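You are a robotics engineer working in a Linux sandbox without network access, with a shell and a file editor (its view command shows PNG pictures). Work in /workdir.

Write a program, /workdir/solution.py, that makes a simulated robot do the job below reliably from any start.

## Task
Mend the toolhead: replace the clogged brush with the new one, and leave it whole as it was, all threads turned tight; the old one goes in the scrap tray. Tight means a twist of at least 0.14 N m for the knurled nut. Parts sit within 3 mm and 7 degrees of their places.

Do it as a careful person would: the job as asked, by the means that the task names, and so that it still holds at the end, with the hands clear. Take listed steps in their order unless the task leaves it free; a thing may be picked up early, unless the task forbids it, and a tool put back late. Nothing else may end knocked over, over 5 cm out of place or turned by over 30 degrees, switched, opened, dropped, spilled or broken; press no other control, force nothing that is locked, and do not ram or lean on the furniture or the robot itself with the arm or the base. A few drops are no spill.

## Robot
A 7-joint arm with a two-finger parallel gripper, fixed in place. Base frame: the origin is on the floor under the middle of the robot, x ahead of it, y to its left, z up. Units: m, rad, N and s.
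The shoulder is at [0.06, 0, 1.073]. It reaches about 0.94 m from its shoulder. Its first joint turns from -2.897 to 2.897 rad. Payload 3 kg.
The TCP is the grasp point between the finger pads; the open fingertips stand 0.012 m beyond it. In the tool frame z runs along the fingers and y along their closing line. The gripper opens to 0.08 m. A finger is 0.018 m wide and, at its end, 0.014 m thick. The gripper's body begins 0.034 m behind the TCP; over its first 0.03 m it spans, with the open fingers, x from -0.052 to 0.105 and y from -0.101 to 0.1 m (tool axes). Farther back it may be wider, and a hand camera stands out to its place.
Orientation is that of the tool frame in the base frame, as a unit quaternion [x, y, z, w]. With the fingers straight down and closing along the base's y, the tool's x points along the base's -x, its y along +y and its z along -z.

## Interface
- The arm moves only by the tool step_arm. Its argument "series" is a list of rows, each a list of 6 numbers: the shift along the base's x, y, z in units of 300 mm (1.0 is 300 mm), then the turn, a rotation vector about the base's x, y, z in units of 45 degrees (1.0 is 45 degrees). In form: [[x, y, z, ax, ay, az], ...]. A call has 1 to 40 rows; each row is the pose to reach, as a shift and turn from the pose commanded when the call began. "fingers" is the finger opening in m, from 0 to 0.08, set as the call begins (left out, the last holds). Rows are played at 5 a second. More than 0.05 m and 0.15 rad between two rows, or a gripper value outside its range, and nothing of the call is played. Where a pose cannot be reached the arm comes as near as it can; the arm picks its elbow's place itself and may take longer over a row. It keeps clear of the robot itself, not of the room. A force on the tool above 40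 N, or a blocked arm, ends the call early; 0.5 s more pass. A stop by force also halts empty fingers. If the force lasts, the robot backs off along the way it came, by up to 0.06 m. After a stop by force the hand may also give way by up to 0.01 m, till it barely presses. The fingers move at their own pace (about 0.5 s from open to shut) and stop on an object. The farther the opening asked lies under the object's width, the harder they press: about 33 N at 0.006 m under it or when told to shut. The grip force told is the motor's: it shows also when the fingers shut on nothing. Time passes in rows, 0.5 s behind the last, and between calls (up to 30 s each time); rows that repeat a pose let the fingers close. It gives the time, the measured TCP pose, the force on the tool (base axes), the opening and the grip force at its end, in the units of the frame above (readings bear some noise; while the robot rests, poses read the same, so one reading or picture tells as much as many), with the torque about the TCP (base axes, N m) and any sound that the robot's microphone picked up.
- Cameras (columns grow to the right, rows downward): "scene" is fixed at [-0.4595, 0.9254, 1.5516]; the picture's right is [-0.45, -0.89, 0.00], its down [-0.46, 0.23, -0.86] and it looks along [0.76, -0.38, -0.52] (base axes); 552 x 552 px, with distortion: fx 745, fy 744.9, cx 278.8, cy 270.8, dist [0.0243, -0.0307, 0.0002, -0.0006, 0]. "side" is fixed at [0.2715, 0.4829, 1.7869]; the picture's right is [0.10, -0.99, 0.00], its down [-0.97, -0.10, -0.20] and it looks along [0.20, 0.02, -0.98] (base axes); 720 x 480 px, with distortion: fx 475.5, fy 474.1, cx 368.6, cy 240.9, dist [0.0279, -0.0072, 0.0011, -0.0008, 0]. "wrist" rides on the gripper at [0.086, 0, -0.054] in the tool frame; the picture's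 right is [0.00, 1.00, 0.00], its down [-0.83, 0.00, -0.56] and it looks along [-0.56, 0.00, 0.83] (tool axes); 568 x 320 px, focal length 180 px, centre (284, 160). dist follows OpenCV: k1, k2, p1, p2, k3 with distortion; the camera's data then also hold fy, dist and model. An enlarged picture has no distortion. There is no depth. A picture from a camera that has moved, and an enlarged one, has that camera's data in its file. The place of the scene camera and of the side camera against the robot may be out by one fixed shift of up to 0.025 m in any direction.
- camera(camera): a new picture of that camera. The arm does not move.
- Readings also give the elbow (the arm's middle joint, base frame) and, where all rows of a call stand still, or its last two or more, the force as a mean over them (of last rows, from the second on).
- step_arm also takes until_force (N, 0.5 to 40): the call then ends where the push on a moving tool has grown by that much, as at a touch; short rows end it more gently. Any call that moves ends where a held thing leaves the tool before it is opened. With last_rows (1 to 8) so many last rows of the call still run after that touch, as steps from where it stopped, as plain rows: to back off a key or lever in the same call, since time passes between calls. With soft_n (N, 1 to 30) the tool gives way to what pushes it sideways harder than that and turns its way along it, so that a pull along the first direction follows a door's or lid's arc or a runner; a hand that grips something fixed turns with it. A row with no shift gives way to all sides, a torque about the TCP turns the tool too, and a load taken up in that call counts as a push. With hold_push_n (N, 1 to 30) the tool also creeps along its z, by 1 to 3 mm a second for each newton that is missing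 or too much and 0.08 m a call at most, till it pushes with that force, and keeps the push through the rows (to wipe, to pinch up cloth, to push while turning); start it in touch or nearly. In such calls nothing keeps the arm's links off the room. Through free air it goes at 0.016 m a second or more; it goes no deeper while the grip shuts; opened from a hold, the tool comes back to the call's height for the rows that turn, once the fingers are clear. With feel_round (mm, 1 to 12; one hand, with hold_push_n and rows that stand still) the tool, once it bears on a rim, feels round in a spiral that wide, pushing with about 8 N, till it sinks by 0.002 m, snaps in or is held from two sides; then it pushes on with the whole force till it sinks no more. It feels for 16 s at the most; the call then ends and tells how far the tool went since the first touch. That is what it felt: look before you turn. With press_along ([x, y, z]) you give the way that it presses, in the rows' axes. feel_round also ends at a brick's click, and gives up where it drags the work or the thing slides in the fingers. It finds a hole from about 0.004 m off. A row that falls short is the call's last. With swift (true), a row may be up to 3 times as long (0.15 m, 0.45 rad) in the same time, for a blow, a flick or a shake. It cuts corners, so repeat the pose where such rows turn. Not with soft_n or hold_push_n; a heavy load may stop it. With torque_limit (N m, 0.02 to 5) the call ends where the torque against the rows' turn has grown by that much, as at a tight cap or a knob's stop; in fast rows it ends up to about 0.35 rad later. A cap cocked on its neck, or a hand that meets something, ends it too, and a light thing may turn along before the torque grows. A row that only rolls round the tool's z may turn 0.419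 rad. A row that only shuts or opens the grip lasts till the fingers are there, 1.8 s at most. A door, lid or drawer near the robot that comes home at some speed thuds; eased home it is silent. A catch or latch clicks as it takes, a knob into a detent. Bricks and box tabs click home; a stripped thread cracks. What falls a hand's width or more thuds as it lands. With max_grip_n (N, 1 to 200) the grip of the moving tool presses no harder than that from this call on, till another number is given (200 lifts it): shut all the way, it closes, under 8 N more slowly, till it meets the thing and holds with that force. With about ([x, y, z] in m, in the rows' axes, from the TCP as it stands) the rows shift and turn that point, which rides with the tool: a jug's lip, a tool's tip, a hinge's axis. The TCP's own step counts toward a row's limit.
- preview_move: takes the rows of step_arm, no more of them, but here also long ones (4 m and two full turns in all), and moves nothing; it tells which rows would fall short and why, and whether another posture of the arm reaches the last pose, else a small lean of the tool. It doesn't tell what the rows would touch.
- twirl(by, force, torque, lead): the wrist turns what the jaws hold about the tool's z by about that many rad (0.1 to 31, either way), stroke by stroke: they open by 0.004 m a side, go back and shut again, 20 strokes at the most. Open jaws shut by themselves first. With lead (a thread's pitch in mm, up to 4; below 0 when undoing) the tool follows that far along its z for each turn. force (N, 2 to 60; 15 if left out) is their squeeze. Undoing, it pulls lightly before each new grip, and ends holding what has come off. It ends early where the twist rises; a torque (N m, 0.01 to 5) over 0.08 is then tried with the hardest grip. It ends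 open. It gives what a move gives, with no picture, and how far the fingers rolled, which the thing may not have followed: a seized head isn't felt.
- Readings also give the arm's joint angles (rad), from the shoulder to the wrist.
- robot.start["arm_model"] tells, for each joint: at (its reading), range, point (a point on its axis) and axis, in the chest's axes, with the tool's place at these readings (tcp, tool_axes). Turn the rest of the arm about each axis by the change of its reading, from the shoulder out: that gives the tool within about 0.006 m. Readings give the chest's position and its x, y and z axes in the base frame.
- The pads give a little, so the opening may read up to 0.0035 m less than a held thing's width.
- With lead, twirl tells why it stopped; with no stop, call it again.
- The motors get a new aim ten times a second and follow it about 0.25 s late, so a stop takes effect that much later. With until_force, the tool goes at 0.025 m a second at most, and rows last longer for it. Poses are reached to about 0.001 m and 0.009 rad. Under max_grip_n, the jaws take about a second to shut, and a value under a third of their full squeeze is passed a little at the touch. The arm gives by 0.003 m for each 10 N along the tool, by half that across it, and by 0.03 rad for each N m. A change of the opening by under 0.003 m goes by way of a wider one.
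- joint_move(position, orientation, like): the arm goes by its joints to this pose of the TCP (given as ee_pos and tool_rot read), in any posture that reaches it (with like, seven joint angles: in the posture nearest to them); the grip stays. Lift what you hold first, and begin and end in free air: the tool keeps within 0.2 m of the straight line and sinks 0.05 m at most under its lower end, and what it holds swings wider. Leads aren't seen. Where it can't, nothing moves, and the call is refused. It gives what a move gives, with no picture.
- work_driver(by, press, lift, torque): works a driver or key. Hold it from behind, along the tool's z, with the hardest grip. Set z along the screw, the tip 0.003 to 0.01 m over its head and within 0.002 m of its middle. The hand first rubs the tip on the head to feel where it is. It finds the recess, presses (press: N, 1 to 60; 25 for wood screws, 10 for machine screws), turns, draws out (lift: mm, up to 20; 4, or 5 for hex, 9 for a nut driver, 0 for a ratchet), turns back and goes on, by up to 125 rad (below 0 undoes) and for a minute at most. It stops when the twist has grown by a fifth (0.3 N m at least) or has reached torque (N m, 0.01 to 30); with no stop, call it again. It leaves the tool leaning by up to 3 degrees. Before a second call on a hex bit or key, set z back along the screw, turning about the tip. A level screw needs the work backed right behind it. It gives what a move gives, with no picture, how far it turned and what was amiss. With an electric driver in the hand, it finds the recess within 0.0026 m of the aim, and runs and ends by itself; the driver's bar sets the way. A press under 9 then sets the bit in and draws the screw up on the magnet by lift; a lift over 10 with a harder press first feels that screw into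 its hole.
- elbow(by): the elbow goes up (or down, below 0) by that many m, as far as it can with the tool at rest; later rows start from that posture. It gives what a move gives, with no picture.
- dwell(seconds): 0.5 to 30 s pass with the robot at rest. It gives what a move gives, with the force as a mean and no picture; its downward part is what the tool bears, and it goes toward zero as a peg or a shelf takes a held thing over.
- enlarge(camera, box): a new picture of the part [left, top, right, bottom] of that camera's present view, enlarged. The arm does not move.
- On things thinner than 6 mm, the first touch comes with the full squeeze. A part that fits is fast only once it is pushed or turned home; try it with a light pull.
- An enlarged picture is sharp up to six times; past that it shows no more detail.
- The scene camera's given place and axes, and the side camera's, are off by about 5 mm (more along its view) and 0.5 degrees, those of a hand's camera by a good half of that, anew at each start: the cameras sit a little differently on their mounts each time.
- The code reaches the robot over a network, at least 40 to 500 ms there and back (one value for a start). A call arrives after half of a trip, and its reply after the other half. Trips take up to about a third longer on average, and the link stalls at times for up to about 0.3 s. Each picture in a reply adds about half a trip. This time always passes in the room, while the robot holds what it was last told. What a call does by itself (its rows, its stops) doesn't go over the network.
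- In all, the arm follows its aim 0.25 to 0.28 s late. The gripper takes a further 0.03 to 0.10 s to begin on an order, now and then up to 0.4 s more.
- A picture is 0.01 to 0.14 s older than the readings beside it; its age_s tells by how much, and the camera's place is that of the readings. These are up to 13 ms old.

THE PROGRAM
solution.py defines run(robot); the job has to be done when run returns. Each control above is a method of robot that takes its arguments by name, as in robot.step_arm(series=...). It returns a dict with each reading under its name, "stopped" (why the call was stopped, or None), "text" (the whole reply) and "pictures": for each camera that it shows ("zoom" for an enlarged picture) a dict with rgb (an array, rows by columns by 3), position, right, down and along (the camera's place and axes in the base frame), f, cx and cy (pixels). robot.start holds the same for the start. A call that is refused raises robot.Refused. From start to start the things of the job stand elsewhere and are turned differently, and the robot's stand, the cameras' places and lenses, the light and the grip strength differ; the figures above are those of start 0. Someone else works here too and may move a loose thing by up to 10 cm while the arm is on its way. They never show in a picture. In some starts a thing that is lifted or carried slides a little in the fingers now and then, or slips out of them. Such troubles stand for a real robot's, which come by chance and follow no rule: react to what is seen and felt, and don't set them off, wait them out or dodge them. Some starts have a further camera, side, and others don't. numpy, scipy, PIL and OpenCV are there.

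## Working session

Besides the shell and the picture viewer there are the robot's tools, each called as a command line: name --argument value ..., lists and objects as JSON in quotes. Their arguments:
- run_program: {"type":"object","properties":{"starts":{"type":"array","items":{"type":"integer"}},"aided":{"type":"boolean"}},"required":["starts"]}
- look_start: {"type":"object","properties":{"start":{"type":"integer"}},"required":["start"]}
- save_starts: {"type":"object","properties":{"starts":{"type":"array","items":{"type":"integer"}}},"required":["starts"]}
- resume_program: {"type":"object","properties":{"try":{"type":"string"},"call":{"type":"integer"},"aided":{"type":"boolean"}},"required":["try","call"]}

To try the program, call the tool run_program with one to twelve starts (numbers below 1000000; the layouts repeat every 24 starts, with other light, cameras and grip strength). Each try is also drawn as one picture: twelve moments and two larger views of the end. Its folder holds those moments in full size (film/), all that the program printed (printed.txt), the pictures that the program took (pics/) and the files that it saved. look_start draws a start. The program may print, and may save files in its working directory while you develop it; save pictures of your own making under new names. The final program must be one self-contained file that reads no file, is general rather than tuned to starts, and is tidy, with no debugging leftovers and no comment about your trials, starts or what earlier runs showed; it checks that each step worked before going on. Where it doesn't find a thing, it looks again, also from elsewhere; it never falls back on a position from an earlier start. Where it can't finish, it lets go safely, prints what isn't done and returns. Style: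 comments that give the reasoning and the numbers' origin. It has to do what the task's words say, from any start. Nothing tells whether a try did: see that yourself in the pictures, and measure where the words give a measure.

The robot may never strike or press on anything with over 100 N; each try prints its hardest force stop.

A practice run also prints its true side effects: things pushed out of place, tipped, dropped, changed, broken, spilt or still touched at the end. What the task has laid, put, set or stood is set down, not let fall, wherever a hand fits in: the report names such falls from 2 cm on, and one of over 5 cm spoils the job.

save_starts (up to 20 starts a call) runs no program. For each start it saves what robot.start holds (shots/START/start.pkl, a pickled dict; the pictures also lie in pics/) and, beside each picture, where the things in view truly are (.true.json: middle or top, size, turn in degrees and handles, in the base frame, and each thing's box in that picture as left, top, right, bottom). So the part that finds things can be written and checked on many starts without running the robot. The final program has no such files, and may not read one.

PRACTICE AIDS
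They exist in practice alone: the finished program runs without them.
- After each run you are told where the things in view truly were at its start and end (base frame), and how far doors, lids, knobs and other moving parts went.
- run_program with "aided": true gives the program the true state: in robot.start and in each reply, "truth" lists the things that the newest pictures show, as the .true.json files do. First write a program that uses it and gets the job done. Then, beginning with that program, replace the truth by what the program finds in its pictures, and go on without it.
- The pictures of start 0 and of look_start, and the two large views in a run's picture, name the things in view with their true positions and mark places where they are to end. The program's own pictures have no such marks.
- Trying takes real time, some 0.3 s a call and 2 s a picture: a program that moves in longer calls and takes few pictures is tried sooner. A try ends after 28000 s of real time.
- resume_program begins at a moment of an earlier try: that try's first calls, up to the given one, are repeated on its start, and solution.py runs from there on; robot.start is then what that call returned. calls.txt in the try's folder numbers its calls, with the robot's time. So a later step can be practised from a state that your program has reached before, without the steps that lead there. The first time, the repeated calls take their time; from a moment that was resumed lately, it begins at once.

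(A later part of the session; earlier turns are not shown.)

```bash
cd /workdir; sed -n 311,606p src/job.py
```

```text
            raise Trouble(f"the {name} does not get down")
        self.leave(pose, 12 * MM)

    def lay_handy(self):
        """Lays the held part on the table such that it can be stood up from there, even if it ends 0.2 rad off."""
        def drawback(pose):      # a grip that low costs 1 anywhere
            return max(self.raising_grip(self.name, pose.turned(off, pose.p))[0] for off in (0.2, -0.2)) - 1

        self.lay(self.parking, drawback)

    def shake_down(self):
        """Holds a brush upright by its handle, so that its rings slide back to the collar, and lays it down again."""
        self.approach(lambda: self.plan_upright(self.parking()))
        self.lay_handy()

    def recover(self, trouble):
        """Gets the hand clear after a trouble. What it still carries, it keeps."""
        arm = self.arm
        if self.goal is not None and not isinstance(trouble, Slipped):
            self.shunned += [self.goal] * (4 if isinstance(trouble, Blocked) else 1)
        if self.load and isinstance(trouble, Slipped):
            self.lose(*self.load)
            arm.gripped, width = None, arm.gripped
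            arm.load()
            arm.gripped = width
        if self.load and (not arm.gripped or arm.empty()):
            self.lose(*self.load)
            self.open(arm.pose * self.held)
        elif not self.load:
            arm.fingers(min(arm.opening + 0.015, 0.08))
        elif not self.comes_free():      # it has taken hold on the toolhead after all
            self.leave(self.seat(self.name))
        if "cap" in self.places or self.load:
            top = self.aloft(arm.stance)
            if arm.pose.p[2] < top[2]:
                arm.slide(top, force=8, stride=0.03)
        # The reach of each stance is reckoned with the elbow up.
        arm.call("elbow", by=0.2)


# ---------------------------------------------------------------------------------------------
# The job
# ---------------------------------------------------------------------------------------------

class Job(Handling):
    def __init__(self, robot):
        super().__init__(robot)
        self.camera = robot.start["pictures"]["scene"]
        self.ready = False      # the table is mapped and the camera calibrated
        self.laid = False       # the old brush was set down in the tray, and did not just fall in
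        self.tight = False      # the nut
        self.fast = False       # the cap
        self.checked = False    # the last look

    def look_round(self):
        self.survey(self.camera)
        self.measure_toolhead()
        self.ready = True

    def cap_off(self):
        self.grip("cap")
        # A straight pull would lift the whole toolhead; a small twist pops the cap, and it must rise meanwhile,
        # or it snaps on again. The first twist is toward the middle of the wrist's range.
        way = np.sign(self.yaws(self.arm.pose.p).mean() - self.arm.stance[3])
        if not any(self.comes_free(way * twist) for twist in (0.25, 0.5, -0.5)):
            self.let_go(self.seat("cap"))
            raise Trouble("the cap does not come off")
        self.lift()

    def nut_stance(self, yaw):
        """Upright over the nut, the palm 3 mm clear of the brush's tip; the fingertips then hold its top 5 mm."""
        return stance([*self.places["dock"].p[:2], self.brush_tip() - PALM + 3 * MM], yaw, 0)

    def down_to_nut(self, yaw):
        self.approach(lambda: self.nut_stance(yaw))
        self.require("nut")
        self.descend(self.nut_stance(yaw), 0.05)

    def nut_off(self):
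        """Undoes the nut in strokes over the wrist's whole range; its 22 rad take five.

        The toolhead hangs on it meanwhile, square in its dock, and sinks away as the thread ends.
        So the nut is never let go half off, where it would fall back askew and bind.
        """
        arm, yaws = self.arm, self.yaws(self.places["dock"].p)
        self.down_to_nut(yaws[1])
        for stroke in range(1, 9):
            self.shut("nut")
            if self.comes_free(yaws[-2] - yaws[1]):
                return self.lift()
            self.open(self.seat("nut").moved(THREAD * min(stroke / 5, 1) * UP))
            arm.move(self.nut_stance(yaws[1]))
            arm.settle(self.nut_stance(yaws[1]))
        raise Trouble("the nut does not come off")

    def rings_on(self):
        """Threads the held rings on the new brush, wherever that stands."""
        height = RING_SEATS[len(self.threaded("new brush"))]

        def foot():
            return self.places["new brush"].out(height * UP)

        def plan():
            low, high = (self.plan_upright([foot() + rise * UP], self.together("new brush")) for rise in (0, SHORT))
            return high if low is None else low

        self.approach(plan, "new brush")
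        self.require("new brush")
        tip = self.places["new brush"].p[2] + BRUSH_LENGTH
        self.lower(foot(), tip, slack=8 * MM, tip=tip)
        self.leave(Pose(foot()))

    def into_tray(self):
        def drawback(pose):      # more than 33 degrees across the tray, it would lie on the rim
            return 0 if abs(askew(pose, self.places["tray"].yaw)) < 0.58 else np.inf

        try:
            self.lay(lambda: [self.places["tray"].out(FLOORS["tray"] * UP)], drawback, ("tray",))
        finally:
            self.laid = not self.load

    def mount(self, rise=0.0):
        """Lowers the held part onto or into the toolhead, till it rests that high over its seat. Gives that pose."""
        name = self.name
        self.approach(lambda: self.plan_upright([self.seat(name).p], self.together("dock")))
        pose = self.seat(name).moved(rise * UP)
        if name == "new brush":
            self.lower(pose.p, self.table.z + top_of(DOCK), slack=6 * MM)
        else:
            self.lower(pose.p, self.brush_tip(), tip=self.brush_tip() if name == "nut" else None)
        return pose

    def brush_in(self):
        self.leave(self.mount())

    def nut_on(self):
        self.leave(self.mount(THREAD))

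    def tighten(self):
        """Turns the nut down to 0.23 N m: well over the 0.14 asked for, and under the 0.3 at which the pads slip."""
        arm = self.arm
        self.down_to_nut(arm.bearing(self.places["dock"].p) + 0.8)
        for _ in range(6):
            stopped = arm.call("twirl", by=7.5, force=20, torque=0.23, lead=1.5)["stopped"] or ""
            if stopped:
                break
            arm.settle(self.nut_stance(arm.stance[3]))
        arm.fingers(0.055)
        arm.move(self.aloft(arm.stance), pace=0.015)
        if not self.identify("nut", self.seat("nut"), self.two_views("nut", self.seat("nut"))):
            self.lose("nut")
            raise Trouble("the nut is not on the toolhead")
        # A nut that binds askew gives the twist too, but stands high.
        if self.places["nut"].p[2] - self.seat("nut").p[2] > THREAD / 2:
            self.nut_off()
            raise Trouble("the nut did not run down its thread")
        if "rose to the torque" not in stopped:
            raise Trouble("the nut is not tight yet")
        self.tight = True

    def cap_on(self):
        pose = self.mount()
        # Held aslant it would swing under the push, so it is then gripped anew.
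        if abs(self.lean()) > 0.6:
            self.leave(pose)
        self.press_cap()

    def press_cap(self):
        """Pushes the cap home, no harder than it needs, and tries it with a light pull."""
        arm = self.arm
        if not self.load:
            self.grip("cap")
        for force in (14, 22, 32):
            rows = [[0, 0, -k * MM, 0, 0, 0] for k in range(2, 27, 2)]
            if not arm.play(rows, until_force=force):
                arm.play(-np.array(rows))
            if not self.comes_free():
                self.leave(self.seat("cap"))
                self.fast = True
                return
            arm.slide(at_height(arm.stance, arm.pose.p[2] - 0.012))
        raise Trouble("the cap does not hold")

    def last_look(self):
        """Someone may have moved the tray or the brush in it meanwhile."""
        self.travel(self.lookout(self.places["tray"].p, 0.0))
        self.glance(self.arm.view())
        self.require("tray", 8 * MM)
        self.require("old brush", 12 * MM)
        self.checked = True

    def scrapped(self):
        pose = self.places.get("old brush")
        return self.laid and pose is not None and self.over("tray", pose.out(np.outer([0, BRUSH_LENGTH], UP))).all()

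    def missing(self):
        """The parts that the toolhead still lacks, in the order in which they go on."""
        brush = self.on_head("new brush")
        rings = self.threaded("new brush") if brush else []
        there = {"new brush": brush, "buffer": rings[:1] == RINGS[:1], "sleeve": rings == RINGS,
                 "nut": self.tight, "cap": self.fast}
        return [name for name in there if not there[name]]

    def where_to(self):
        """The step that puts the held part where it has to go now."""
        name = self.name
        if name == "old brush":
            return self.into_tray
        if not self.can_stand():
            return self.lay_handy
        if name == "new brush":
            return self.brush_in if self.held.inverse().p[2] > 48 * MM else self.shake_down
        if name in RINGS and name not in self.lost:
            rings = self.threaded("new brush") + list(self.load)
            if rings == RINGS[:len(rings)] and not is_level(self.places["new brush"]):
                return self.rings_on
        elif name == self.missing()[0] and name not in self.lost:
            return self.nut_on if name == "nut" else self.cap_on
        return self.park

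    def next_step(self):
        """The step that the state of things calls for, so the work goes on from wherever a trouble left it."""
        if not self.ready:
            return self.look_round
        if self.lost and self.name not in self.lost:
            return partial(self.find, next(name for name in SHAPES if name in self.lost))
        if self.load:
            return self.where_to()
        part = next(iter(self.missing()), None)
        if part not in (None, "cap") and self.on_head("cap"):
            return self.cap_off
        if part not in (None, "cap", "nut") and self.on_head("nut"):
            return self.nut_off
        # The rings go straight from the old brush onto the new one, and ride on that into the toolhead.
        for brush in reversed(BRUSHES):
            rings = self.threaded(brush)
            if rings and (brush == "old brush" or rings != RINGS[:len(rings)]):
                return partial(self.take, "buffer" if "sleeve" in self.riders("buffer") else rings[-1])
        if not self.scrapped():
            return partial(self.take, "old brush")
        # Rings that have come loose are fetched while no brush stands out of the toolhead to be in the arm's way.
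        if part == "new brush" and not is_level(self.places[part]):
            part = [*RINGS, part][len(self.threaded(part))]
        if part is None:
            return None if self.checked else self.last_look
        if part in ("nut", "cap") and self.on_head(part):
            return self.tighten if part == "nut" else self.press_cap
        return partial(self.take, part)

    def work(self):
        """Does step after step. A whole job has 17; the rest is for second tries."""
        troubles = 0
        for _ in range(70):
            step, self.goal = self.next_step(), None
            if step is None:
                return
            try:
                step()
            except Trouble as trouble:
                print("Trouble:", trouble)
                with suppress(Trouble):
                    self.recover(trouble)
                troubles += 1
                if troubles > 14:
                    break
        raise Hopeless("too many tries")

    def withdraw(self):
        """Sets down what the hand still holds, on a bare spot or else where it is, and gets clear."""
        arm = self.arm
        with suppress(Trouble):
            if self.load:
                (self.park if self.can_stand() else self.lay_handy)()
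        with suppress(Trouble):
            if self.load:
                arm.slide(at_height(arm.stance, self.table.z), stride=0.02)
                self.let_go(arm.pose * self.held)
        with suppress(Trouble):
            arm.slide(at_height(arm.stance, arm.pose.p[2] + 0.04), force=8, stride=0.04)

    def undone(self):
        if not self.ready:
            return ["all of the job"]
        return ([] if self.scrapped() else ["the old brush is not in the tray"]) + [
            f"the {name} is not fitted" for name in self.missing()]


def run(robot):
    job = Job(robot)
    try:
        job.work()
    except Exception as reason:      # whatever ends the work, the hand still has to let go safely
        print("Stopping:", reason)
    job.withdraw()
    undone = job.undone()
    print("Not done: " + "; ".join(undone) if undone else "The toolhead is mended, and the old brush is in the tray.")
```

```bash
cd /workdir; cat src/shapes.py
```

```text
# ---------------------------------------------------------------------------------------------
# The things of the job. Sizes in mm, as measured on the parts; z = 0 is each one's foot.
# ---------------------------------------------------------------------------------------------

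# The dock's plate and pocket, and the toolhead's black cube where it leaves the pocket.
DOCK = [box(55, 36.1, 0, 3, lines="t"), box(32, 32.1, 3, 25, lines="t"), box(22.5, 22.5, 25, 54, lines="b"),
        rod(19, 54, 62, lines=""), rod(11.7, 62, 78, lines="")]
# The cap is clear, so its inner rims show too.
CAP = [rod(22, 0, 106.8, solid=False), cone(22, 19.7, 106.8, 108.8, solid=False, lines="t"),
       circle(20, 104.8), circle(19.6, 0)]
NUT = [rod(16.2, 0, 43.2, bore=6.5), circle(5.9, 43), circle(6.7, 44), circle(12.5, 0)]
# The rubber buffer and the brass sleeve are alike but for their colour.
RING = [rod(10.5, 0, 11.7, bore=5.2), circle(5.2, 0.2), circle(5.2, 11.5)]
# The brushes have the same handle and collar; on the old one dried paint thickens the ferrule and the bristles.
HANDLE = [cone(1.6, 3.5, 0, 48, lines="bs"), rod(9.4, 48, 58), rod(4.1, 58, 73, lines="s"),
          cone(4.1, 3.5, 73, 87, lines="st")]
NEW_BRUSH = HANDLE + [rod(3.45, 87, 99, lines="st"), cone(3.4, 2.8, 99, 108.5, lines="st"),
                      cone(2.8, 3.3, 108.5, 112.5, lines="s"), cone(3.3, 2.6, 112.5, 118, lines="s"),
                      cone(2.6, 0.8, 118, 123, lines="s")]
OLD_BRUSH = HANDLE + [rod(3.7, 87, 109, lines="s"), cone(3.7, 4.2, 109, 113, lines="s"),
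                      cone(4.2, 3.3, 113, 119, lines="s"), cone(3.3, 1.2, 119, 123, lines="s")]
BRUSH_LENGTH = 124 * MM
BLOCK = [box(65, 25, 0, 52)]
# The tray is 30 high, but its rim is rounded.
TRAY = [box(90, 55, 0, 28.3, solid=False, lines="t")]

# In the order in which lost things are searched for: what may carry or hide another comes first.
SHAPES = {"dock": DOCK, "block": BLOCK, "tray": TRAY, "cap": CAP, "nut": NUT, "old brush": OLD_BRUSH,
          "new brush": NEW_BRUSH, "sleeve": RING, "buffer": RING}
OBLONG = ("dock", "tray", "block")
RINGS = ["buffer", "sleeve"]      # from the bottom up
BRUSHES = ("old brush", "new brush")

# Height of each part's foot over the table in the whole toolhead.
SEAT = {"old brush": 30 * MM, "new brush": 30 * MM, "buffer": 88 * MM, "sleeve": 100 * MM, "nut": 72 * MM,
        "cap": 54 * MM}
RING_SEATS = (58 * MM, 70 * MM)   # the feet of the two rings, along a brush
THREAD = 5.5 * MM                 # the nut's travel: 3.5 turns of 1.5 mm
BLOCK_HOLE = 35 * MM              # each of the block's two holes, from its middle
BLOCK_SEAT = 4 * MM               # the foot of a brush that stands in the block
FLOORS = {"tray": 4 * MM, "block": 52 * MM, "dock": 3 * MM}      # where a part may come to lie, over the table

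# A fit counts if over half of the outline lies on edges; the rest may be lost in shadow or against a like colour.
SURE = 0.52


def top_of(shape):
    return max(piece.z1 for piece in shape)


def middle_of(shape, pose):
    return pose.out(top_of(shape) / 2 * UP)


def is_level(pose):
    """Whether a part lies, or leans far, rather than stands on either end."""
    return abs(pose.axis[2]) < 0.9


def direction_of(pose):
    """The way in which the top of a part that lies points."""
    return np.arctan2(pose.axis[1], pose.axis[0])


def flipped(shape, pose):
    """The pose with foot and top exchanged."""
    return pose * Pose(top_of(shape) * UP, turn("x", np.pi))


def lying(name, direction, prop=0.0):
    """The pose of a part on its side, its middle over the origin and its top toward that direction.

    prop is how far its top (below 0: its foot) is raised by leaning on something, in rad.
    """
    shape = SHAPES[name]
    # A brush rests on its collar and its tip.
    R = turn("z", direction) @ turn("y", np.pi / 2 - (prop or (-0.11 if name in BRUSHES else 0.0)))
    half = top_of(shape) / 2
    return Pose(max(*(piece.a for piece in shape), half * abs(prop)) * UP - half * R[:, 2], R)


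def resting(name, any_way):
    """The poses in which a thing can rest on the floor at the origin: upright only, or any way."""
    if name in OBLONG:
        return [standing(0, 0, 0, yaw) for yaw in np.radians(np.arange(0, 180, 7.5))]
    if name in BRUSHES:      # flat, or with one end on the tray's rim
        return [lying(name, d, prop) for d in np.radians(np.arange(0, 360, 5)) for prop in (0, 0.27, -0.27)]
    poses = [standing(0, 0, 0)] + [standing(0, 0, 12 * MM)] * (name == "sleeve")      # that one on the buffer
    # End for end the round parts look nearly alike; a closer look settles that later.
    return poses + [lying(name, d) for d in np.radians(np.arange(0, 180, 10)) if any_way]


def ramp(value, none, full):
    return np.clip((value - none) / (full - none), 0, 1)


def colour(rgb, name):
    """How much each pixel has this colour (0 to 1). Ratios of channels hardly change with the light.

    As (green against red, green against blue) the table is about (0.23, 0), metal and the cap (0, 0),
    wood (-0.1, 0.15), the tray (-0.48, 0.05), the buffer (-0.47, 0.17), brass (-0.13, 0.4), the nut (0.4, -0.33),
    a brush's handle (-0.2, 0) and the dried paint (0.36, 0.24).
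    """
    if " or " in name:
        return np.max([colour(rgb, one) for one in name.split(" or ")], axis=0)
    if name.startswith("not "):
        return 1 - colour(rgb, name[4:])
    r, g, b = np.moveaxis(rgb + 4, -1, 0)
    green, yellow = (g - r) / (g + r), (g - b) / (g + b)
    # Each test ramps from a value that rules the colour out to one that is sure.
    tests = {"table": [(green, 0.05, 0.11), (yellow, -0.2, -0.14)],
             "metal": [(np.abs(green), 0.09, 0.05), (yellow, 0.09, 0.05)],
             "pale": [(green, 0.2, 0.13), (green, -0.2, -0.1), (np.abs(yellow), 0.1, 0.06)],
             "wood": [(green, -0.35, -0.27), (yellow - green, 0.04, 0.12), (yellow, 0.02, 0.07)],
             "brass": [(green, -0.34, -0.26), (green, 0.2, 0.12), (yellow, 0.16, 0.24)],
             "red": [(green, -0.15, -0.3)],
             "rubber": [(green, -0.25, -0.35), (yellow, 0.08, 0.13)],
             "blue": [(yellow, -0.1, -0.2)],
             "maroon": [(green, 0.0, -0.1), (yellow, 0.13, 0.08)],
             "paint": [(green, 0.14, 0.24), (yellow, 0.08, 0.15)]}
    return np.prod([ramp(*test) for test in tests[name]], axis=0)


def spread_over(xs, ys, zs):
    return np.array([[x, y, z] for x in xs for y in ys for z in zs], float) * MM


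# Each thing's colours, and points on and beside it that show them.
LOOKS = {"dock": {"metal": spread_over((-48, -38, 38, 48), (-28, 0, 28), (3,))},
         "tray": {"red": spread_over((-75, -25, 25, 75), (-40, 0, 40), (28,))},
         "block": {"wood": spread_over((-55, -18, 0, 18, 55), (-17, 17), (52,))},
         "nut": {"blue": spread_over((-8, 8), (-8, 8), (8, 22, 36))},
         "cap": {"pale": spread_over((-9, 9), (-9, 9), (15, 55, 95))},
         "buffer": {"red": spread_over((-5, 5), (-5, 5), (6,)), "not red": spread_over((0,), (-22, 22), (-8, 6, 20))},
         "sleeve": {"brass": spread_over((-5, 5), (-5, 5), (6,))},
         "old brush": {"paint": spread_over((0,), (0,), (102, 108, 114)),
                       "not table": spread_over((0,), (0,), (30, 42, 65, 78))},
         # Its ferrule shows, or else the rings that have slid over it.
         "new brush": {"maroon": spread_over((0,), (0,), (30, 42, 53)),
                       "metal or brass or rubber": spread_over((0,), (0,), (92, 103)),
                       "not maroon": spread_over((0,), (-11, 11), (15, 35))}}


def search(views, name, poses, spots, grain=4 * MM, others=()):
    """Looks for a thing in any of the poses, moved to any of the spots.

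    Gives the pose of each separate find, the best first.
    """
    shape = SHAPES[name]
    masks = [view.uncovered([]) for view in views]
    paints = {tint: [colour(view.rgb, tint) * mask for view, mask in zip(views, masks)] for tint in LOOKS[name]}
    plain = np.array([~hidden(spots + middle_of(shape, poses[0]), view.camera.p, others) for view in views])

    def shares(images, pose, marks, k):
        """For each picture and each of the spots k, the images' mean over the marks."""
        points = spots[k, None] + pose.out(marks)
        return plain[:, k] * [(view.sample(image, uv) * view.inside(uv)).mean(-1)
                              for view, image in zip(views, images) for uv in [view.project(points)]]

    finds = []
    for pose in poses:
        k, worst = np.arange(len(spots)), np.ones(len(spots))
        for tint, marks in LOOKS[name].items():
            if len(k):
                # What is not wholly in one picture at least counts for less: a corner tells too little.
                seen = shares(masks, pose, marks, k)
                worst = np.minimum(worst, shares(paints[tint], pose, marks, k).sum(0) / np.maximum(seen.sum(0), 1.3))
                k, seen, worst = k[worst > 0.45], seen[:, worst > 0.45], worst[worst > 0.45]
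        # The outline depends on the line of sight, so it is made anew for each 6 cm tile.
        tiles = np.floor(spots[k, :2] / 0.06) @ [1, 1000]
        for tile in (tiles == number for number in np.unique(tiles)):
            near = spots[k[tile]]
            centre = near.mean(0)
            edges = np.vstack([scan(view, shape, [pose.moved(centre)], near - centre, grain, others) for view in views])
            # A find in several pictures counts for more than a find in one.
            score = worst[tile] * (edges * seen[:, tile]).sum(0) / (seen[:, tile].sum(0) + 0.5)
            finds.append((score.max(), pose.moved(near[score.argmax()])))
    separate = []
    for score, pose in sorted(finds, key=lambda find: -find[0]):
        # A small or half hidden thing shows half of its colours and half of its edges, which scores a quarter.
        middle = middle_of(shape, pose)
        if score > 0.2 and all(np.linalg.norm(middle - middle_of(shape, other)) > 0.03 for other in separate):
            separate.append(pose)
    return separate


def fit_resting(views, shape, pose, within, others=(), loose=False):
    """The exact pose of a thing that rests within that distance of pose. Gives that and the support.

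    Its height and lean are taken as known, unless loose; then it takes pictures from two sides.
    """
    middle = middle_of(shape, pose)

    def placed(x):
        R = cv2.Rodrigues(np.array(x[3:], float))[0]
        return Pose(middle + x[:3] + R @ (pose.p - middle), R @ pose.R)

    grain = max(within / 8, 0.7 * MM)
    shifts = np.vstack([grid(within, grain) + z * UP for z in (np.arange(-6, 6.1, 2) * MM if loose else [0])])
    # A step of turn moves the thing's ends by about 1.5 mm.
    step = max(1.5 * MM / np.linalg.norm(np.vstack(rims(shape, pose)) - middle, axis=1).max(), 0.02)
    turnable = shape[0].kind == "box" or is_level(pose)
    yaws = step * np.arange(-5, 6) if turnable else [0]
    trials = [placed([0, 0, 0, 0, 0, yaw]) for yaw in yaws]
    scores = sum(scan(view, shape, trials, shifts, grain, others) for view in views)
    i, j = np.unravel_index(scores.argmax(), scores.shape)
    rise, lean = (3 * MM, 0.08) if loose else (0.05 * MM, 1e-6)
    x, fit = refine(views, lambda x: (shape, placed(x), None), [*shifts[j], 0, 0, yaws[i]],
                    [3 * MM, 3 * MM, rise, lean, lean, 0.05 if turnable else 1e-6], others)
    return placed(x), fit


def ring_colour(views, name, pose, others):
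    """The share of a ring's face and side, as far as they show, that has its colour."""
    ring = RING[0]
    points = pose.out(np.vstack([ring.rim(z * MM, r * MM) for z, r in ((0, 8), (4, 10.5), (8, 10.5), (11.7, 8))]))
    shares = []
    for view in views:
        shown = points[~hidden(points, view.camera.p, [(RING, pose), view.hand, *others])]
        if len(shown):
            shares.append(view.sample(colour(view.rgb, next(iter(LOOKS[name]))), view.project(shown)[None]).ravel())
    # Seen from straight above, the lower ring does not show at all.
    return np.concatenate(shares).mean() if sum(map(len, shares)) > 15 else 1.0


def paleness(views, pose, others):
    """How much more the cap's colour shows within its outline than 2 to 8 mm round it (0 to 1)."""
    contrasts = []
    for view in views:
        shown, pale = view.uncovered(others), colour(view.rgb, "pale")
        inside = shown * (1 - view.uncovered([(CAP, pose)]))
        away = ndimage.distance_transform_edt(inside == 0) / view.scale(pose.p)
        around = shown * (away > 2 * MM) * (away < 8 * MM)
        contrasts.append((pale * inside).sum() / (inside.sum() + 1) - (pale * around).sum() / (around.sum() + 1))
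    return max(np.mean(contrasts), 0)


def fit_held(view, shape, held):
    """How a part lies in the fingers, given how it last lay (tool frame). Gives that and the support.

    The pads fix it across their closing line; it can only slide along them and swing between them.
    """
    def placed(x):
        return Pose(x[:3], cv2.Rodrigues(np.array([x[4], x[3], 0.0]))[0]) * held

    steps = np.arange(-12, 12.1) * MM
    shifts = np.array([[x, 0, z] for x in steps for z in steps])
    swings = np.arange(-0.4, 0.41, 0.025)
    scores = scan(view, shape, [view.tool * placed([0, 0, 0, s, 0]) for s in swings], shifts @ view.tool.R.T, MM)
    # Of two like fits the nearer one is likelier.
    scores *= 1 - 0.7 * np.abs(swings)[:, None] - 8 * np.linalg.norm(shifts, axis=1)
    i, j = np.unravel_index(scores.argmax(), scores.shape)
    stayed, slid = (refine([view], lambda x: (shape, view.tool * placed(x), None), start,
                           [MM, 0.7 * MM, MM, 0.02, 0.007], reaches=(1.6 * MM, 1.2 * MM, 0.8 * MM, 0.5 * MM))
                    for start in (np.zeros(5), [*shifts[j], swings[i], 0]))
    # From one side a slide with a swing can look like neither, so it has to explain clearly more of the outline.
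    x, fit = slid if 1 - slid[1] < 0.72 * (1 - stayed[1]) else stayed
    return placed(x), fit


def calibrate(views, dock):
    """The dock's pose and the wrist camera's mount error, from views of the dock from all round.

    A mount error turns with the hand and the dock does not, so the two can be told apart.
    """
    shape = DOCK + raised([rod(22.5, 0, 109, lines="")], SEAT["cap"] / MM)

    def alone(view, rise):
        pose, _ = fit_resting([view], shape, dock.moved(rise * UP), 20 * MM)
        return refine([view], lambda x: (shape, standing(*x), None), [*pose.p, pose.yaw], [5 * MM] * 3 + [0.05])

    def model(x):
        return shape, standing(*x[:4]), x[4:]

    # The height that the wide pictures gave can be centimetres off, and one fit draws in from about 1 cm.
    rises = np.arange(-3, 4) * 0.012
    fits = [max((alone(view, rise) for rise in rises), key=lambda found: found[1]) for view in views]
    good = {view: x for view, (x, fit) in zip(views, fits) if fit > 0.7}
    if len(good) < 4:
        return dock, np.zeros(6), 0.0
    pairs = [match(view, shape, standing(*x), MM) for view, x in good.items()]
    # The camera sits about 3 mm and 0.3 degrees off its given place.
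    start = np.r_[np.median(list(good.values()), axis=0), np.zeros(6)]
    spread = np.r_[[0.02] * 3, 0.1, [4 * MM] * 3, [0.007] * 3]
    x, fit = refine(good, model, solve(good, pairs, model, start, start, spread), spread)
    return standing(*x[:4]), x[4:], fit


class Table:
    """A map of the table from wide pictures: its height, where it is bare, and where something tall stands."""

    CELL = 5 * MM

    def __init__(self, views, shoulder):
        self.views, self.foot = views, shoulder[:2]
        line = np.arange(-1.2, 1.2, self.CELL)
        self.corner = self.foot - 1.2
        self.xy = np.dstack(np.meshgrid(line, line, indexing="ij")) + self.foot
        # Only at the table's true height do the pictures, laid flat, agree on where it shows.
        levels = np.arange(shoulder[2] - 0.5, shoulder[2] - 0.2, 0.01)
        self.z = max(levels, key=self.agreement)
        self.update([])

    def laid_flat(self, z, bodies=(), step=1):
        """For each picture and cell: whether the cell is in plain view, and whether it shows bare table."""
        xy = self.xy[::step, ::step]
        points = np.dstack([xy, np.full(xy.shape[:2], z)])
        seen, bare = [], []
        for view in self.views:
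            uv = view.project(points)
            clear = cv2.erode(view.uncovered(bodies), np.ones((5, 5)))
            seen.append(view.inside(uv) & (view.camera.into(points)[..., 2] > 0.05) & (view.sample(clear, uv) > 0.5))
            bare.append(seen[-1] & (view.sample(colour(view.rgb, "table"), uv) > 0.5))
        return np.array(seen), np.array(bare)

    def agreement(self, z):
        seen, bare = self.laid_flat(z, step=2)
        shared = (seen.sum(0) > 1) & bare.any(0)
        return (bare.sum(0) == seen.sum(0))[shared].sum() / (shared.sum() + 100)

    def update(self, bodies):
        """Redraws the map, given the things that are known."""
        def hull(cells):
            corners = cv2.convexHull(np.array(cells, np.int32)[:, ::-1])
            return cv2.fillConvexPoly(np.zeros(self.xy.shape[:2], np.uint8), corners, 1) > 0

        in_frame, bare = self.laid_flat(self.z)
        seen = self.laid_flat(self.z, bodies)[0]
        # Closing bridges flecks of paint on the table; opening cuts off bluish print on other things.
        bare = ndimage.binary_opening(ndimage.binary_closing(bare.any(0), iterations=1), iterations=3)
        labels, count = ndimage.label(bare)
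        if count == 0:
            raise Trouble("the table is not in view")
        self.bare = labels == np.bincount(labels[bare]).argmax()
        cells = np.argwhere(self.bare)
        self.top = hull(cells)
        # Between the robot and the table is free air. All else that is not explained counts as tall.
        air = hull([*cells, (self.foot - self.corner) / self.CELL]) & ~self.top
        explained = self.bare | ndimage.binary_dilation(air, iterations=4) | (in_frame.any(0) & ~seen.any(0))
        tall = ndimage.binary_opening(~explained, iterations=3)
        distance = ndimage.distance_transform_edt
        self.to_tall = (distance(~tall) - distance(tall)) * self.CELL
        self.to_clutter = distance(self.bare) * self.CELL
        self.to_edge = distance(self.top) * self.CELL

    def at(self, layer, points):
        cells = np.round((np.asarray(points)[..., :2] - self.corner) / self.CELL).astype(int).clip(0, len(layer) - 1)
        return layer[cells[..., 0], cells[..., 1]]

    def spots(self, where):
        return np.c_[self.xy[where], np.full(where.sum(), self.z)]
```

```bash
cd /workdir; cat src/arm.py; cat dev.py; cat show.sh; cat /tmp/f2.py; ls runs | tail -30
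```

```text
# ---------------------------------------------------------------------------------------------
# The arm. A stance is [x, y, z, yaw, tilt]: the TCP, the way the wrist camera looks, and how far
# the hand leans that way (camera on top). The fingers' closing line always stays level.
# ---------------------------------------------------------------------------------------------

class Trouble(Exception):
    """A step did not come out as it should."""


class Slipped(Trouble):
    """A part has left the fingers."""


class Blocked(Trouble):
    """Something was in the hand's or the arm's way."""


class Hopeless(Exception):
    """The job cannot be finished."""


FINGERS_DOWN = np.diag([-1.0, 1.0, -1.0])

# The hand in the tool frame fills only a cross of its given envelope: its body, the camera, a box opposite that,
# and farther back a guide handle and the flange.
HAND = [box(20, 102, -95, -34), box(47, 15, -75, -42, x=66), box(16, 18, -80, -45, x=-36),
        box(22, 22, -150, -115, x=-62, y=-62), rod(60, -270, -100)]
# The wrist is about a ball of 80 mm radius.
WRIST = [rod(76, -30, 40), rod(60, -55, -30), rod(35, -75, -55)]


def stance(point, yaw, tilt):
    return np.r_[point, yaw, tilt]


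def tool_at(s):
    return Pose(s[:3], turn("z", s[3]) @ turn("y", s[4]) @ FINGERS_DOWN)


def at_height(s, z):
    return np.r_[s[:2], z, s[3:]]


class Arm:
    # From the arm model: the wrist's centre lies 0.207 m behind the TCP and 0.088 m toward the shoulder,
    # and upper arm and forearm span 0.72 m. The last joint leaves this range of yaw about the arm's bearing.
    WRIST_BACK, WRIST_ASIDE, UPPER_ARM, FOREARM = 0.207, 0.088, 0.327, 0.393
    YAWS = np.radians(np.arange(-95, 186, 10))

    def __init__(self, robot):
        self.robot = robot
        self.shoulder = np.add(robot.start["chest position"], robot.start["arm_model"]["point"][0])
        self.error = np.zeros(6)      # of the wrist camera's mount
        self.gripped = None           # the width of what is carried
        self.read(robot.start)

    def read(self, reply):
        self.pose = Pose(reply["ee_pos"], Rot.from_quat(reply["tool_rot"]).as_matrix())
        self.opening = reply["grip_width"]
        closing, along = self.pose.R[:, 1], self.pose.R[:, 2]
        # The last joint tells which of the yaws, a full turn apart, the wrist is wound to.
        wound = self.bearing(self.pose.p) - reply["joint angles"][6]
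        yaw = wound + wrap(np.arctan2(-closing[0], closing[1]) - wound)
        self.stance = stance(self.pose.p, yaw, np.arctan2(-along @ heading(yaw), -along[2]))

    def call(self, control, **arguments):
        """Uses one of the robot's controls and takes in its readings."""
        try:
            reply = getattr(self.robot, control)(**arguments)
        except self.robot.Refused as refusal:
            raise Trouble(f"the robot refused: {refusal}") from refusal
        if "joint angles" in reply:
            self.read(reply)
        if self.gripped and ("left the tool" in (reply.get("stopped") or "") or self.empty()):
            raise Slipped("a part slipped from the fingers")
        return reply

    def empty(self):
        """Whether the fingers have shut further than what they carried would let them."""
        return self.opening < self.gripped - 3.5 * MM

    def bearing(self, point):
        return np.arctan2(point[1] - self.shoulder[1], point[0] - self.shoulder[0])

    def wrist(self, s):
        along = tool_at(s).axis
        out = s[:3] - self.WRIST_BACK * along - self.shoulder
        aside = out - along * (out @ along)
        return self.shoulder + out - self.WRIST_ASIDE * aside / np.linalg.norm(aside)

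    def bodies(self, s, opening=0.07):
        """The hand with the room between its fingers, the wrist, and the forearm's end, which rises from that."""
        wrist, half = self.wrist(s), opening / MM / 2
        forearm = wrist - 0.08 * heading(self.bearing(wrist)) + 0.04 * UP
        fingers = [box(9, half + 14, -12, 12), box(9, half + 28, -34, -12)]
        return [(HAND + fingers, tool_at(s)), (WRIST, Pose(wrist)), (WRIST, Pose(forearm))]

    def hull(self, s):
        return np.vstack([points for body in self.bodies(s) for points in rims(*body)])

    def slack(self, s):
        """How much farther the arm could stretch at this stance."""
        return self.UPPER_ARM + self.FOREARM - 5 * MM - np.linalg.norm(self.wrist(s) - self.shoulder)

    def ease(self, s):
        """The slack, or less near the wrist's stop: it bends back by 0.58 rad, and more if it can roll aside."""
        wrist, along = self.wrist(s), tool_at(s).axis
        out, span = heading(self.bearing(wrist)), np.linalg.norm(wrist - self.shoulder)
        cosine = (span ** 2 + self.FOREARM ** 2 - self.UPPER_ARM ** 2) / (2 * span * self.FOREARM)
        # The forearm's axis dips 0.21 rad more than the line from the elbow to the wrist.
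        dip = np.arccos(np.clip(cosine, -1, 1)) - np.arcsin((wrist - self.shoulder)[2] / span) + 0.21
        bend = np.arctan2(-along[2], along @ out) - dip
        return min(self.slack(s), self.WRIST_BACK * (bend + 0.58 + 0.4 * abs(along @ np.cross(UP, out))))

    def play(self, rows, **options):
        """Plays rows of (shift, rotation vector) in m and rad. Tells whether it ended at a touch."""
        series = (np.array(rows, float) / ([0.3] * 3 + [np.pi / 4] * 3)).tolist()
        reply = self.call("step_arm", series=series, **options)
        stopped = reply["stopped"] or ""
        if any(key.startswith("out of reach") for key in reply):
            raise Trouble("a pose is out of reach")
        if stopped and ("until_force" not in options or "blocked" in stopped):
            raise Blocked(stopped)
        return bool(stopped)

    def way_to(self, s):
        """The row that leads from the measured pose to this stance."""
        return np.r_[s[:3] - self.pose.p, Rot.from_matrix(tool_at(s).R @ self.pose.R.T).as_rotvec()]

    def move(self, goal, pace=0.03):
        """Goes straight to a stance, easing in and out, at pace m a row or less."""
        start = self.stance
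        # A row's turn is a rotation vector from the call's start, so one call turns 2.4 rad at most.
        legs = int(np.hypot(*(goal - start)[3:]) // 2.4) + 1
        for leg in range(1, legs + 1):
            here, there = self.stance, start + (goal - start) * leg / legs
            need = max(np.linalg.norm((there - here)[:3]) / pace, np.hypot(*(there - here)[3:]) / 0.14)
            n = min(int(1.6 * need) + 1, 40)
            self.play([self.way_to(here + (there - here) * (1 - np.cos(np.pi * k / n)) / 2) for k in range(1, n + 1)])

    def settle(self, goal):
        """Goes to a stance and takes out the last millimetre. The joints stick, so full corrections overshoot."""
        if np.linalg.norm(goal[:3] - self.pose.p) > 4 * MM or np.abs(goal - self.stance)[3:].max() > 0.02:
            self.move(goal, pace=0.015)
        for _ in range(3):
            way = self.way_to(goal)
            if np.linalg.norm(way[:3]) < 0.7 * MM and np.linalg.norm(way[3:]) < 0.009:
                break
            self.play([0.7 * way])

    def slide(self, goal, force=3.0, stride=8 * MM):
        """Goes up or down the plumb line through goal, in strides that each steer back onto the line.

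        Tells whether it met something on the way. A stop counts only if the next stride gets no farther.
        """
        met = None
        while abs(goal[2] - self.pose.p[2]) > 0.7 * MM:
            rest = goal[2] - self.pose.p[2]
            way = 0.5 * self.way_to(goal)
            way[2] = rest / np.ceil(abs(rest) / stride)
            n = int(abs(way[2]) / 0.02) + 1
            if self.play([way * k / n for k in range(1, n + 1)], until_force=force):
                if met is not None and abs(self.pose.p[2] - met) < 1.2 * MM:
                    return True
                met = self.pose.p[2]
            elif abs(rest) <= stride:
                break
        return False

    def fingers(self, opening):
        self.gripped = None
        self.play([np.zeros(6)] * 2, fingers=opening)

    def load(self):
        """The size of the force on the tool, as a mean over a second and a half."""
        reply = self.call("dwell", seconds=1.5)
        return np.linalg.norm(reply.get("mean force", reply["ft_force"]))

    def view(self, points=None):
        """A picture from the wrist camera: the whole frame, or enlarged to hold these points."""
        if points is None:
            return View(self.call("camera", camera="wrist")["pictures"]["wrist"], self.opening, self.error)
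        q = (self.pose * MOUNT).varied(self.error).into(points)
        size = np.array([568, 320])
        uv = np.clip(180 * q[:, :2] / np.maximum(q[:, 2:], 0.01) + size / 2, 0, size)
        # Past six times an enlarged picture shows no more.
        half = size / 2 * np.clip(((np.ptp(uv, axis=0) + 16) / size).max(), 1 / 6, 1)
        middle = np.clip((uv.min(0) + uv.max(0)) / 2, half, size - half)
        frame = [int(round(v)) for v in (*(middle - half), *(middle + half))]
        return View(self.call("enlarge", camera="wrist", box=frame)["pictures"]["zoom"], self.opening, self.error)
import pickle,sys,numpy as np,cv2,json
sys.path.insert(0,'/workdir/src')
from vision import *
np.set_printoptions(precision=4, suppress=True, linewidth=200)
def data(s): return pickle.load(open(f'/workdir/runs/017_start{s}/data.pkl','rb'))
def loadpic(path):
    j=json.load(open(path[:-4]+'.json')); j['rgb']=cv2.imread(path)[:,:,::-1].copy(); return j
def draw(view,items,k=2,others=(),crop=None):
    im=cv2.resize(np.clip(view.rgb,0,255).astype('u1'),None,fx=k,fy=k,interpolation=cv2.INTER_CUBIC)
    for n,(shape,pose) in enumerate(items):
        _,_,uv,_,_=outline(view,shape,pose,others)
        for p in uv: cv2.circle(im,tuple(np.round(((p+.5)*k-.5)*16).astype(int)),14,[(255,255,0),(255,0,255),(0,255,0),(0,255,255)][n%4],-1,cv2.LINE_AA,4)
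    return im
def sheet(ims,cols,out='/tmp/v/a.png'):
    h=max(i.shape[0] for i in ims); w=max(i.shape[1] for i in ims)
    M=np.zeros((h*((len(ims)+cols-1)//cols),w*cols,3),'u1')
    for n,i in enumerate(ims): M[n//cols*h:n//cols*h+i.shape[0],n%cols*w:n%cols*w+i.shape[1]]=i
    cv2.imwrite(out,M[:,:,::-1])
exec(open('/workdir/src/shapes.py').read())
def unpk(o):
    if isinstance(o,tuple) and o and isinstance(o[0],str):
        if o[0]=='view':
            v=View(o[1],o[2],np.zeros(6)); v.camera=Pose(o[3],o[4]); v.no=o[5]; return v
        if o[0]=='pose': return Pose(o[1],o[2])
        if o[0]=='piece': p=rod(1,0,1); p.__dict__.update(o[1]); return p
    if isinstance(o,list): return [unpk(x) for x in o]
    if isinstance(o,dict): return {k:unpk(v) for k,v in o.items()}
    return o
def log(run): return pickle.load(open(f'/workdir/runs/{run}/log.pkl','rb'))
for r in "$@"; do echo "=== $r"; grep -v '^  File\|^    \S\|^     *[~^]\|^Trace\|^  error\|^truth' runs/$r/log.txt | cut -c1-220; done
import sys,glob; sys.path.insert(0,'/workdir')
exec(open('/workdir/dev.py').read())
D=pickle.load(open('/tmp/nb.pkl','rb'))
variants={'new':LOOKS['new brush']}
import time
for run,o,tr in D:
    views,places,lost,around,radius,grain=unpk(o); c=np.array(tr['new brush']['centre'])
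    if np.abs(c-around)[:2].max()>radius+.02: continue
    z=places['dock'].p[2]; spots=around+grid(radius,grain); spots[:,2]=z
    spots=spots[np.hypot(*(spots[:,:2]-places['dock'].p[:2]).T)<.28]
    if radius>.3 and 'seen' in globals(): continue
    if radius>.3: seen=1
    others=[(SHAPES[n],p) for n,p in places.items() if n not in lost]
    for k,v in variants.items():
        LOOKS['new brush']=v; t=time.time()
        r=search(views,'new brush',resting('new brush',True),spots,grain,others)
        print(run,radius,k,'%.0fs'%(time.time()-t),[(((middle_of(NEW_BRUSH,p)-c)*1e3).round(0).tolist(),round(np.degrees(direction_of(p)))) for p in r[:3]])
    if r and radius<.02:
        P,f=fit_resting(views,NEW_BRUSH,r[0],8*MM,others,loose=True); print('    fit',f,((middle_of(NEW_BRUSH,P)-c)*1e3).round(1),P.axis)
036_start114
036_start115
036_start116
036_start117
036_start118
036_start119
037_start120
037_start123
037_start124
037_start125
037_start126
037_start127
037_start128
037_start129
037_start130
037_start131
037_start132
037_start133
038_start127
038_start134
038_start135
038_start136
038_start137
038_start138
038_start139
038_start140
038_start141
038_start142
038_start143
038_start144
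```

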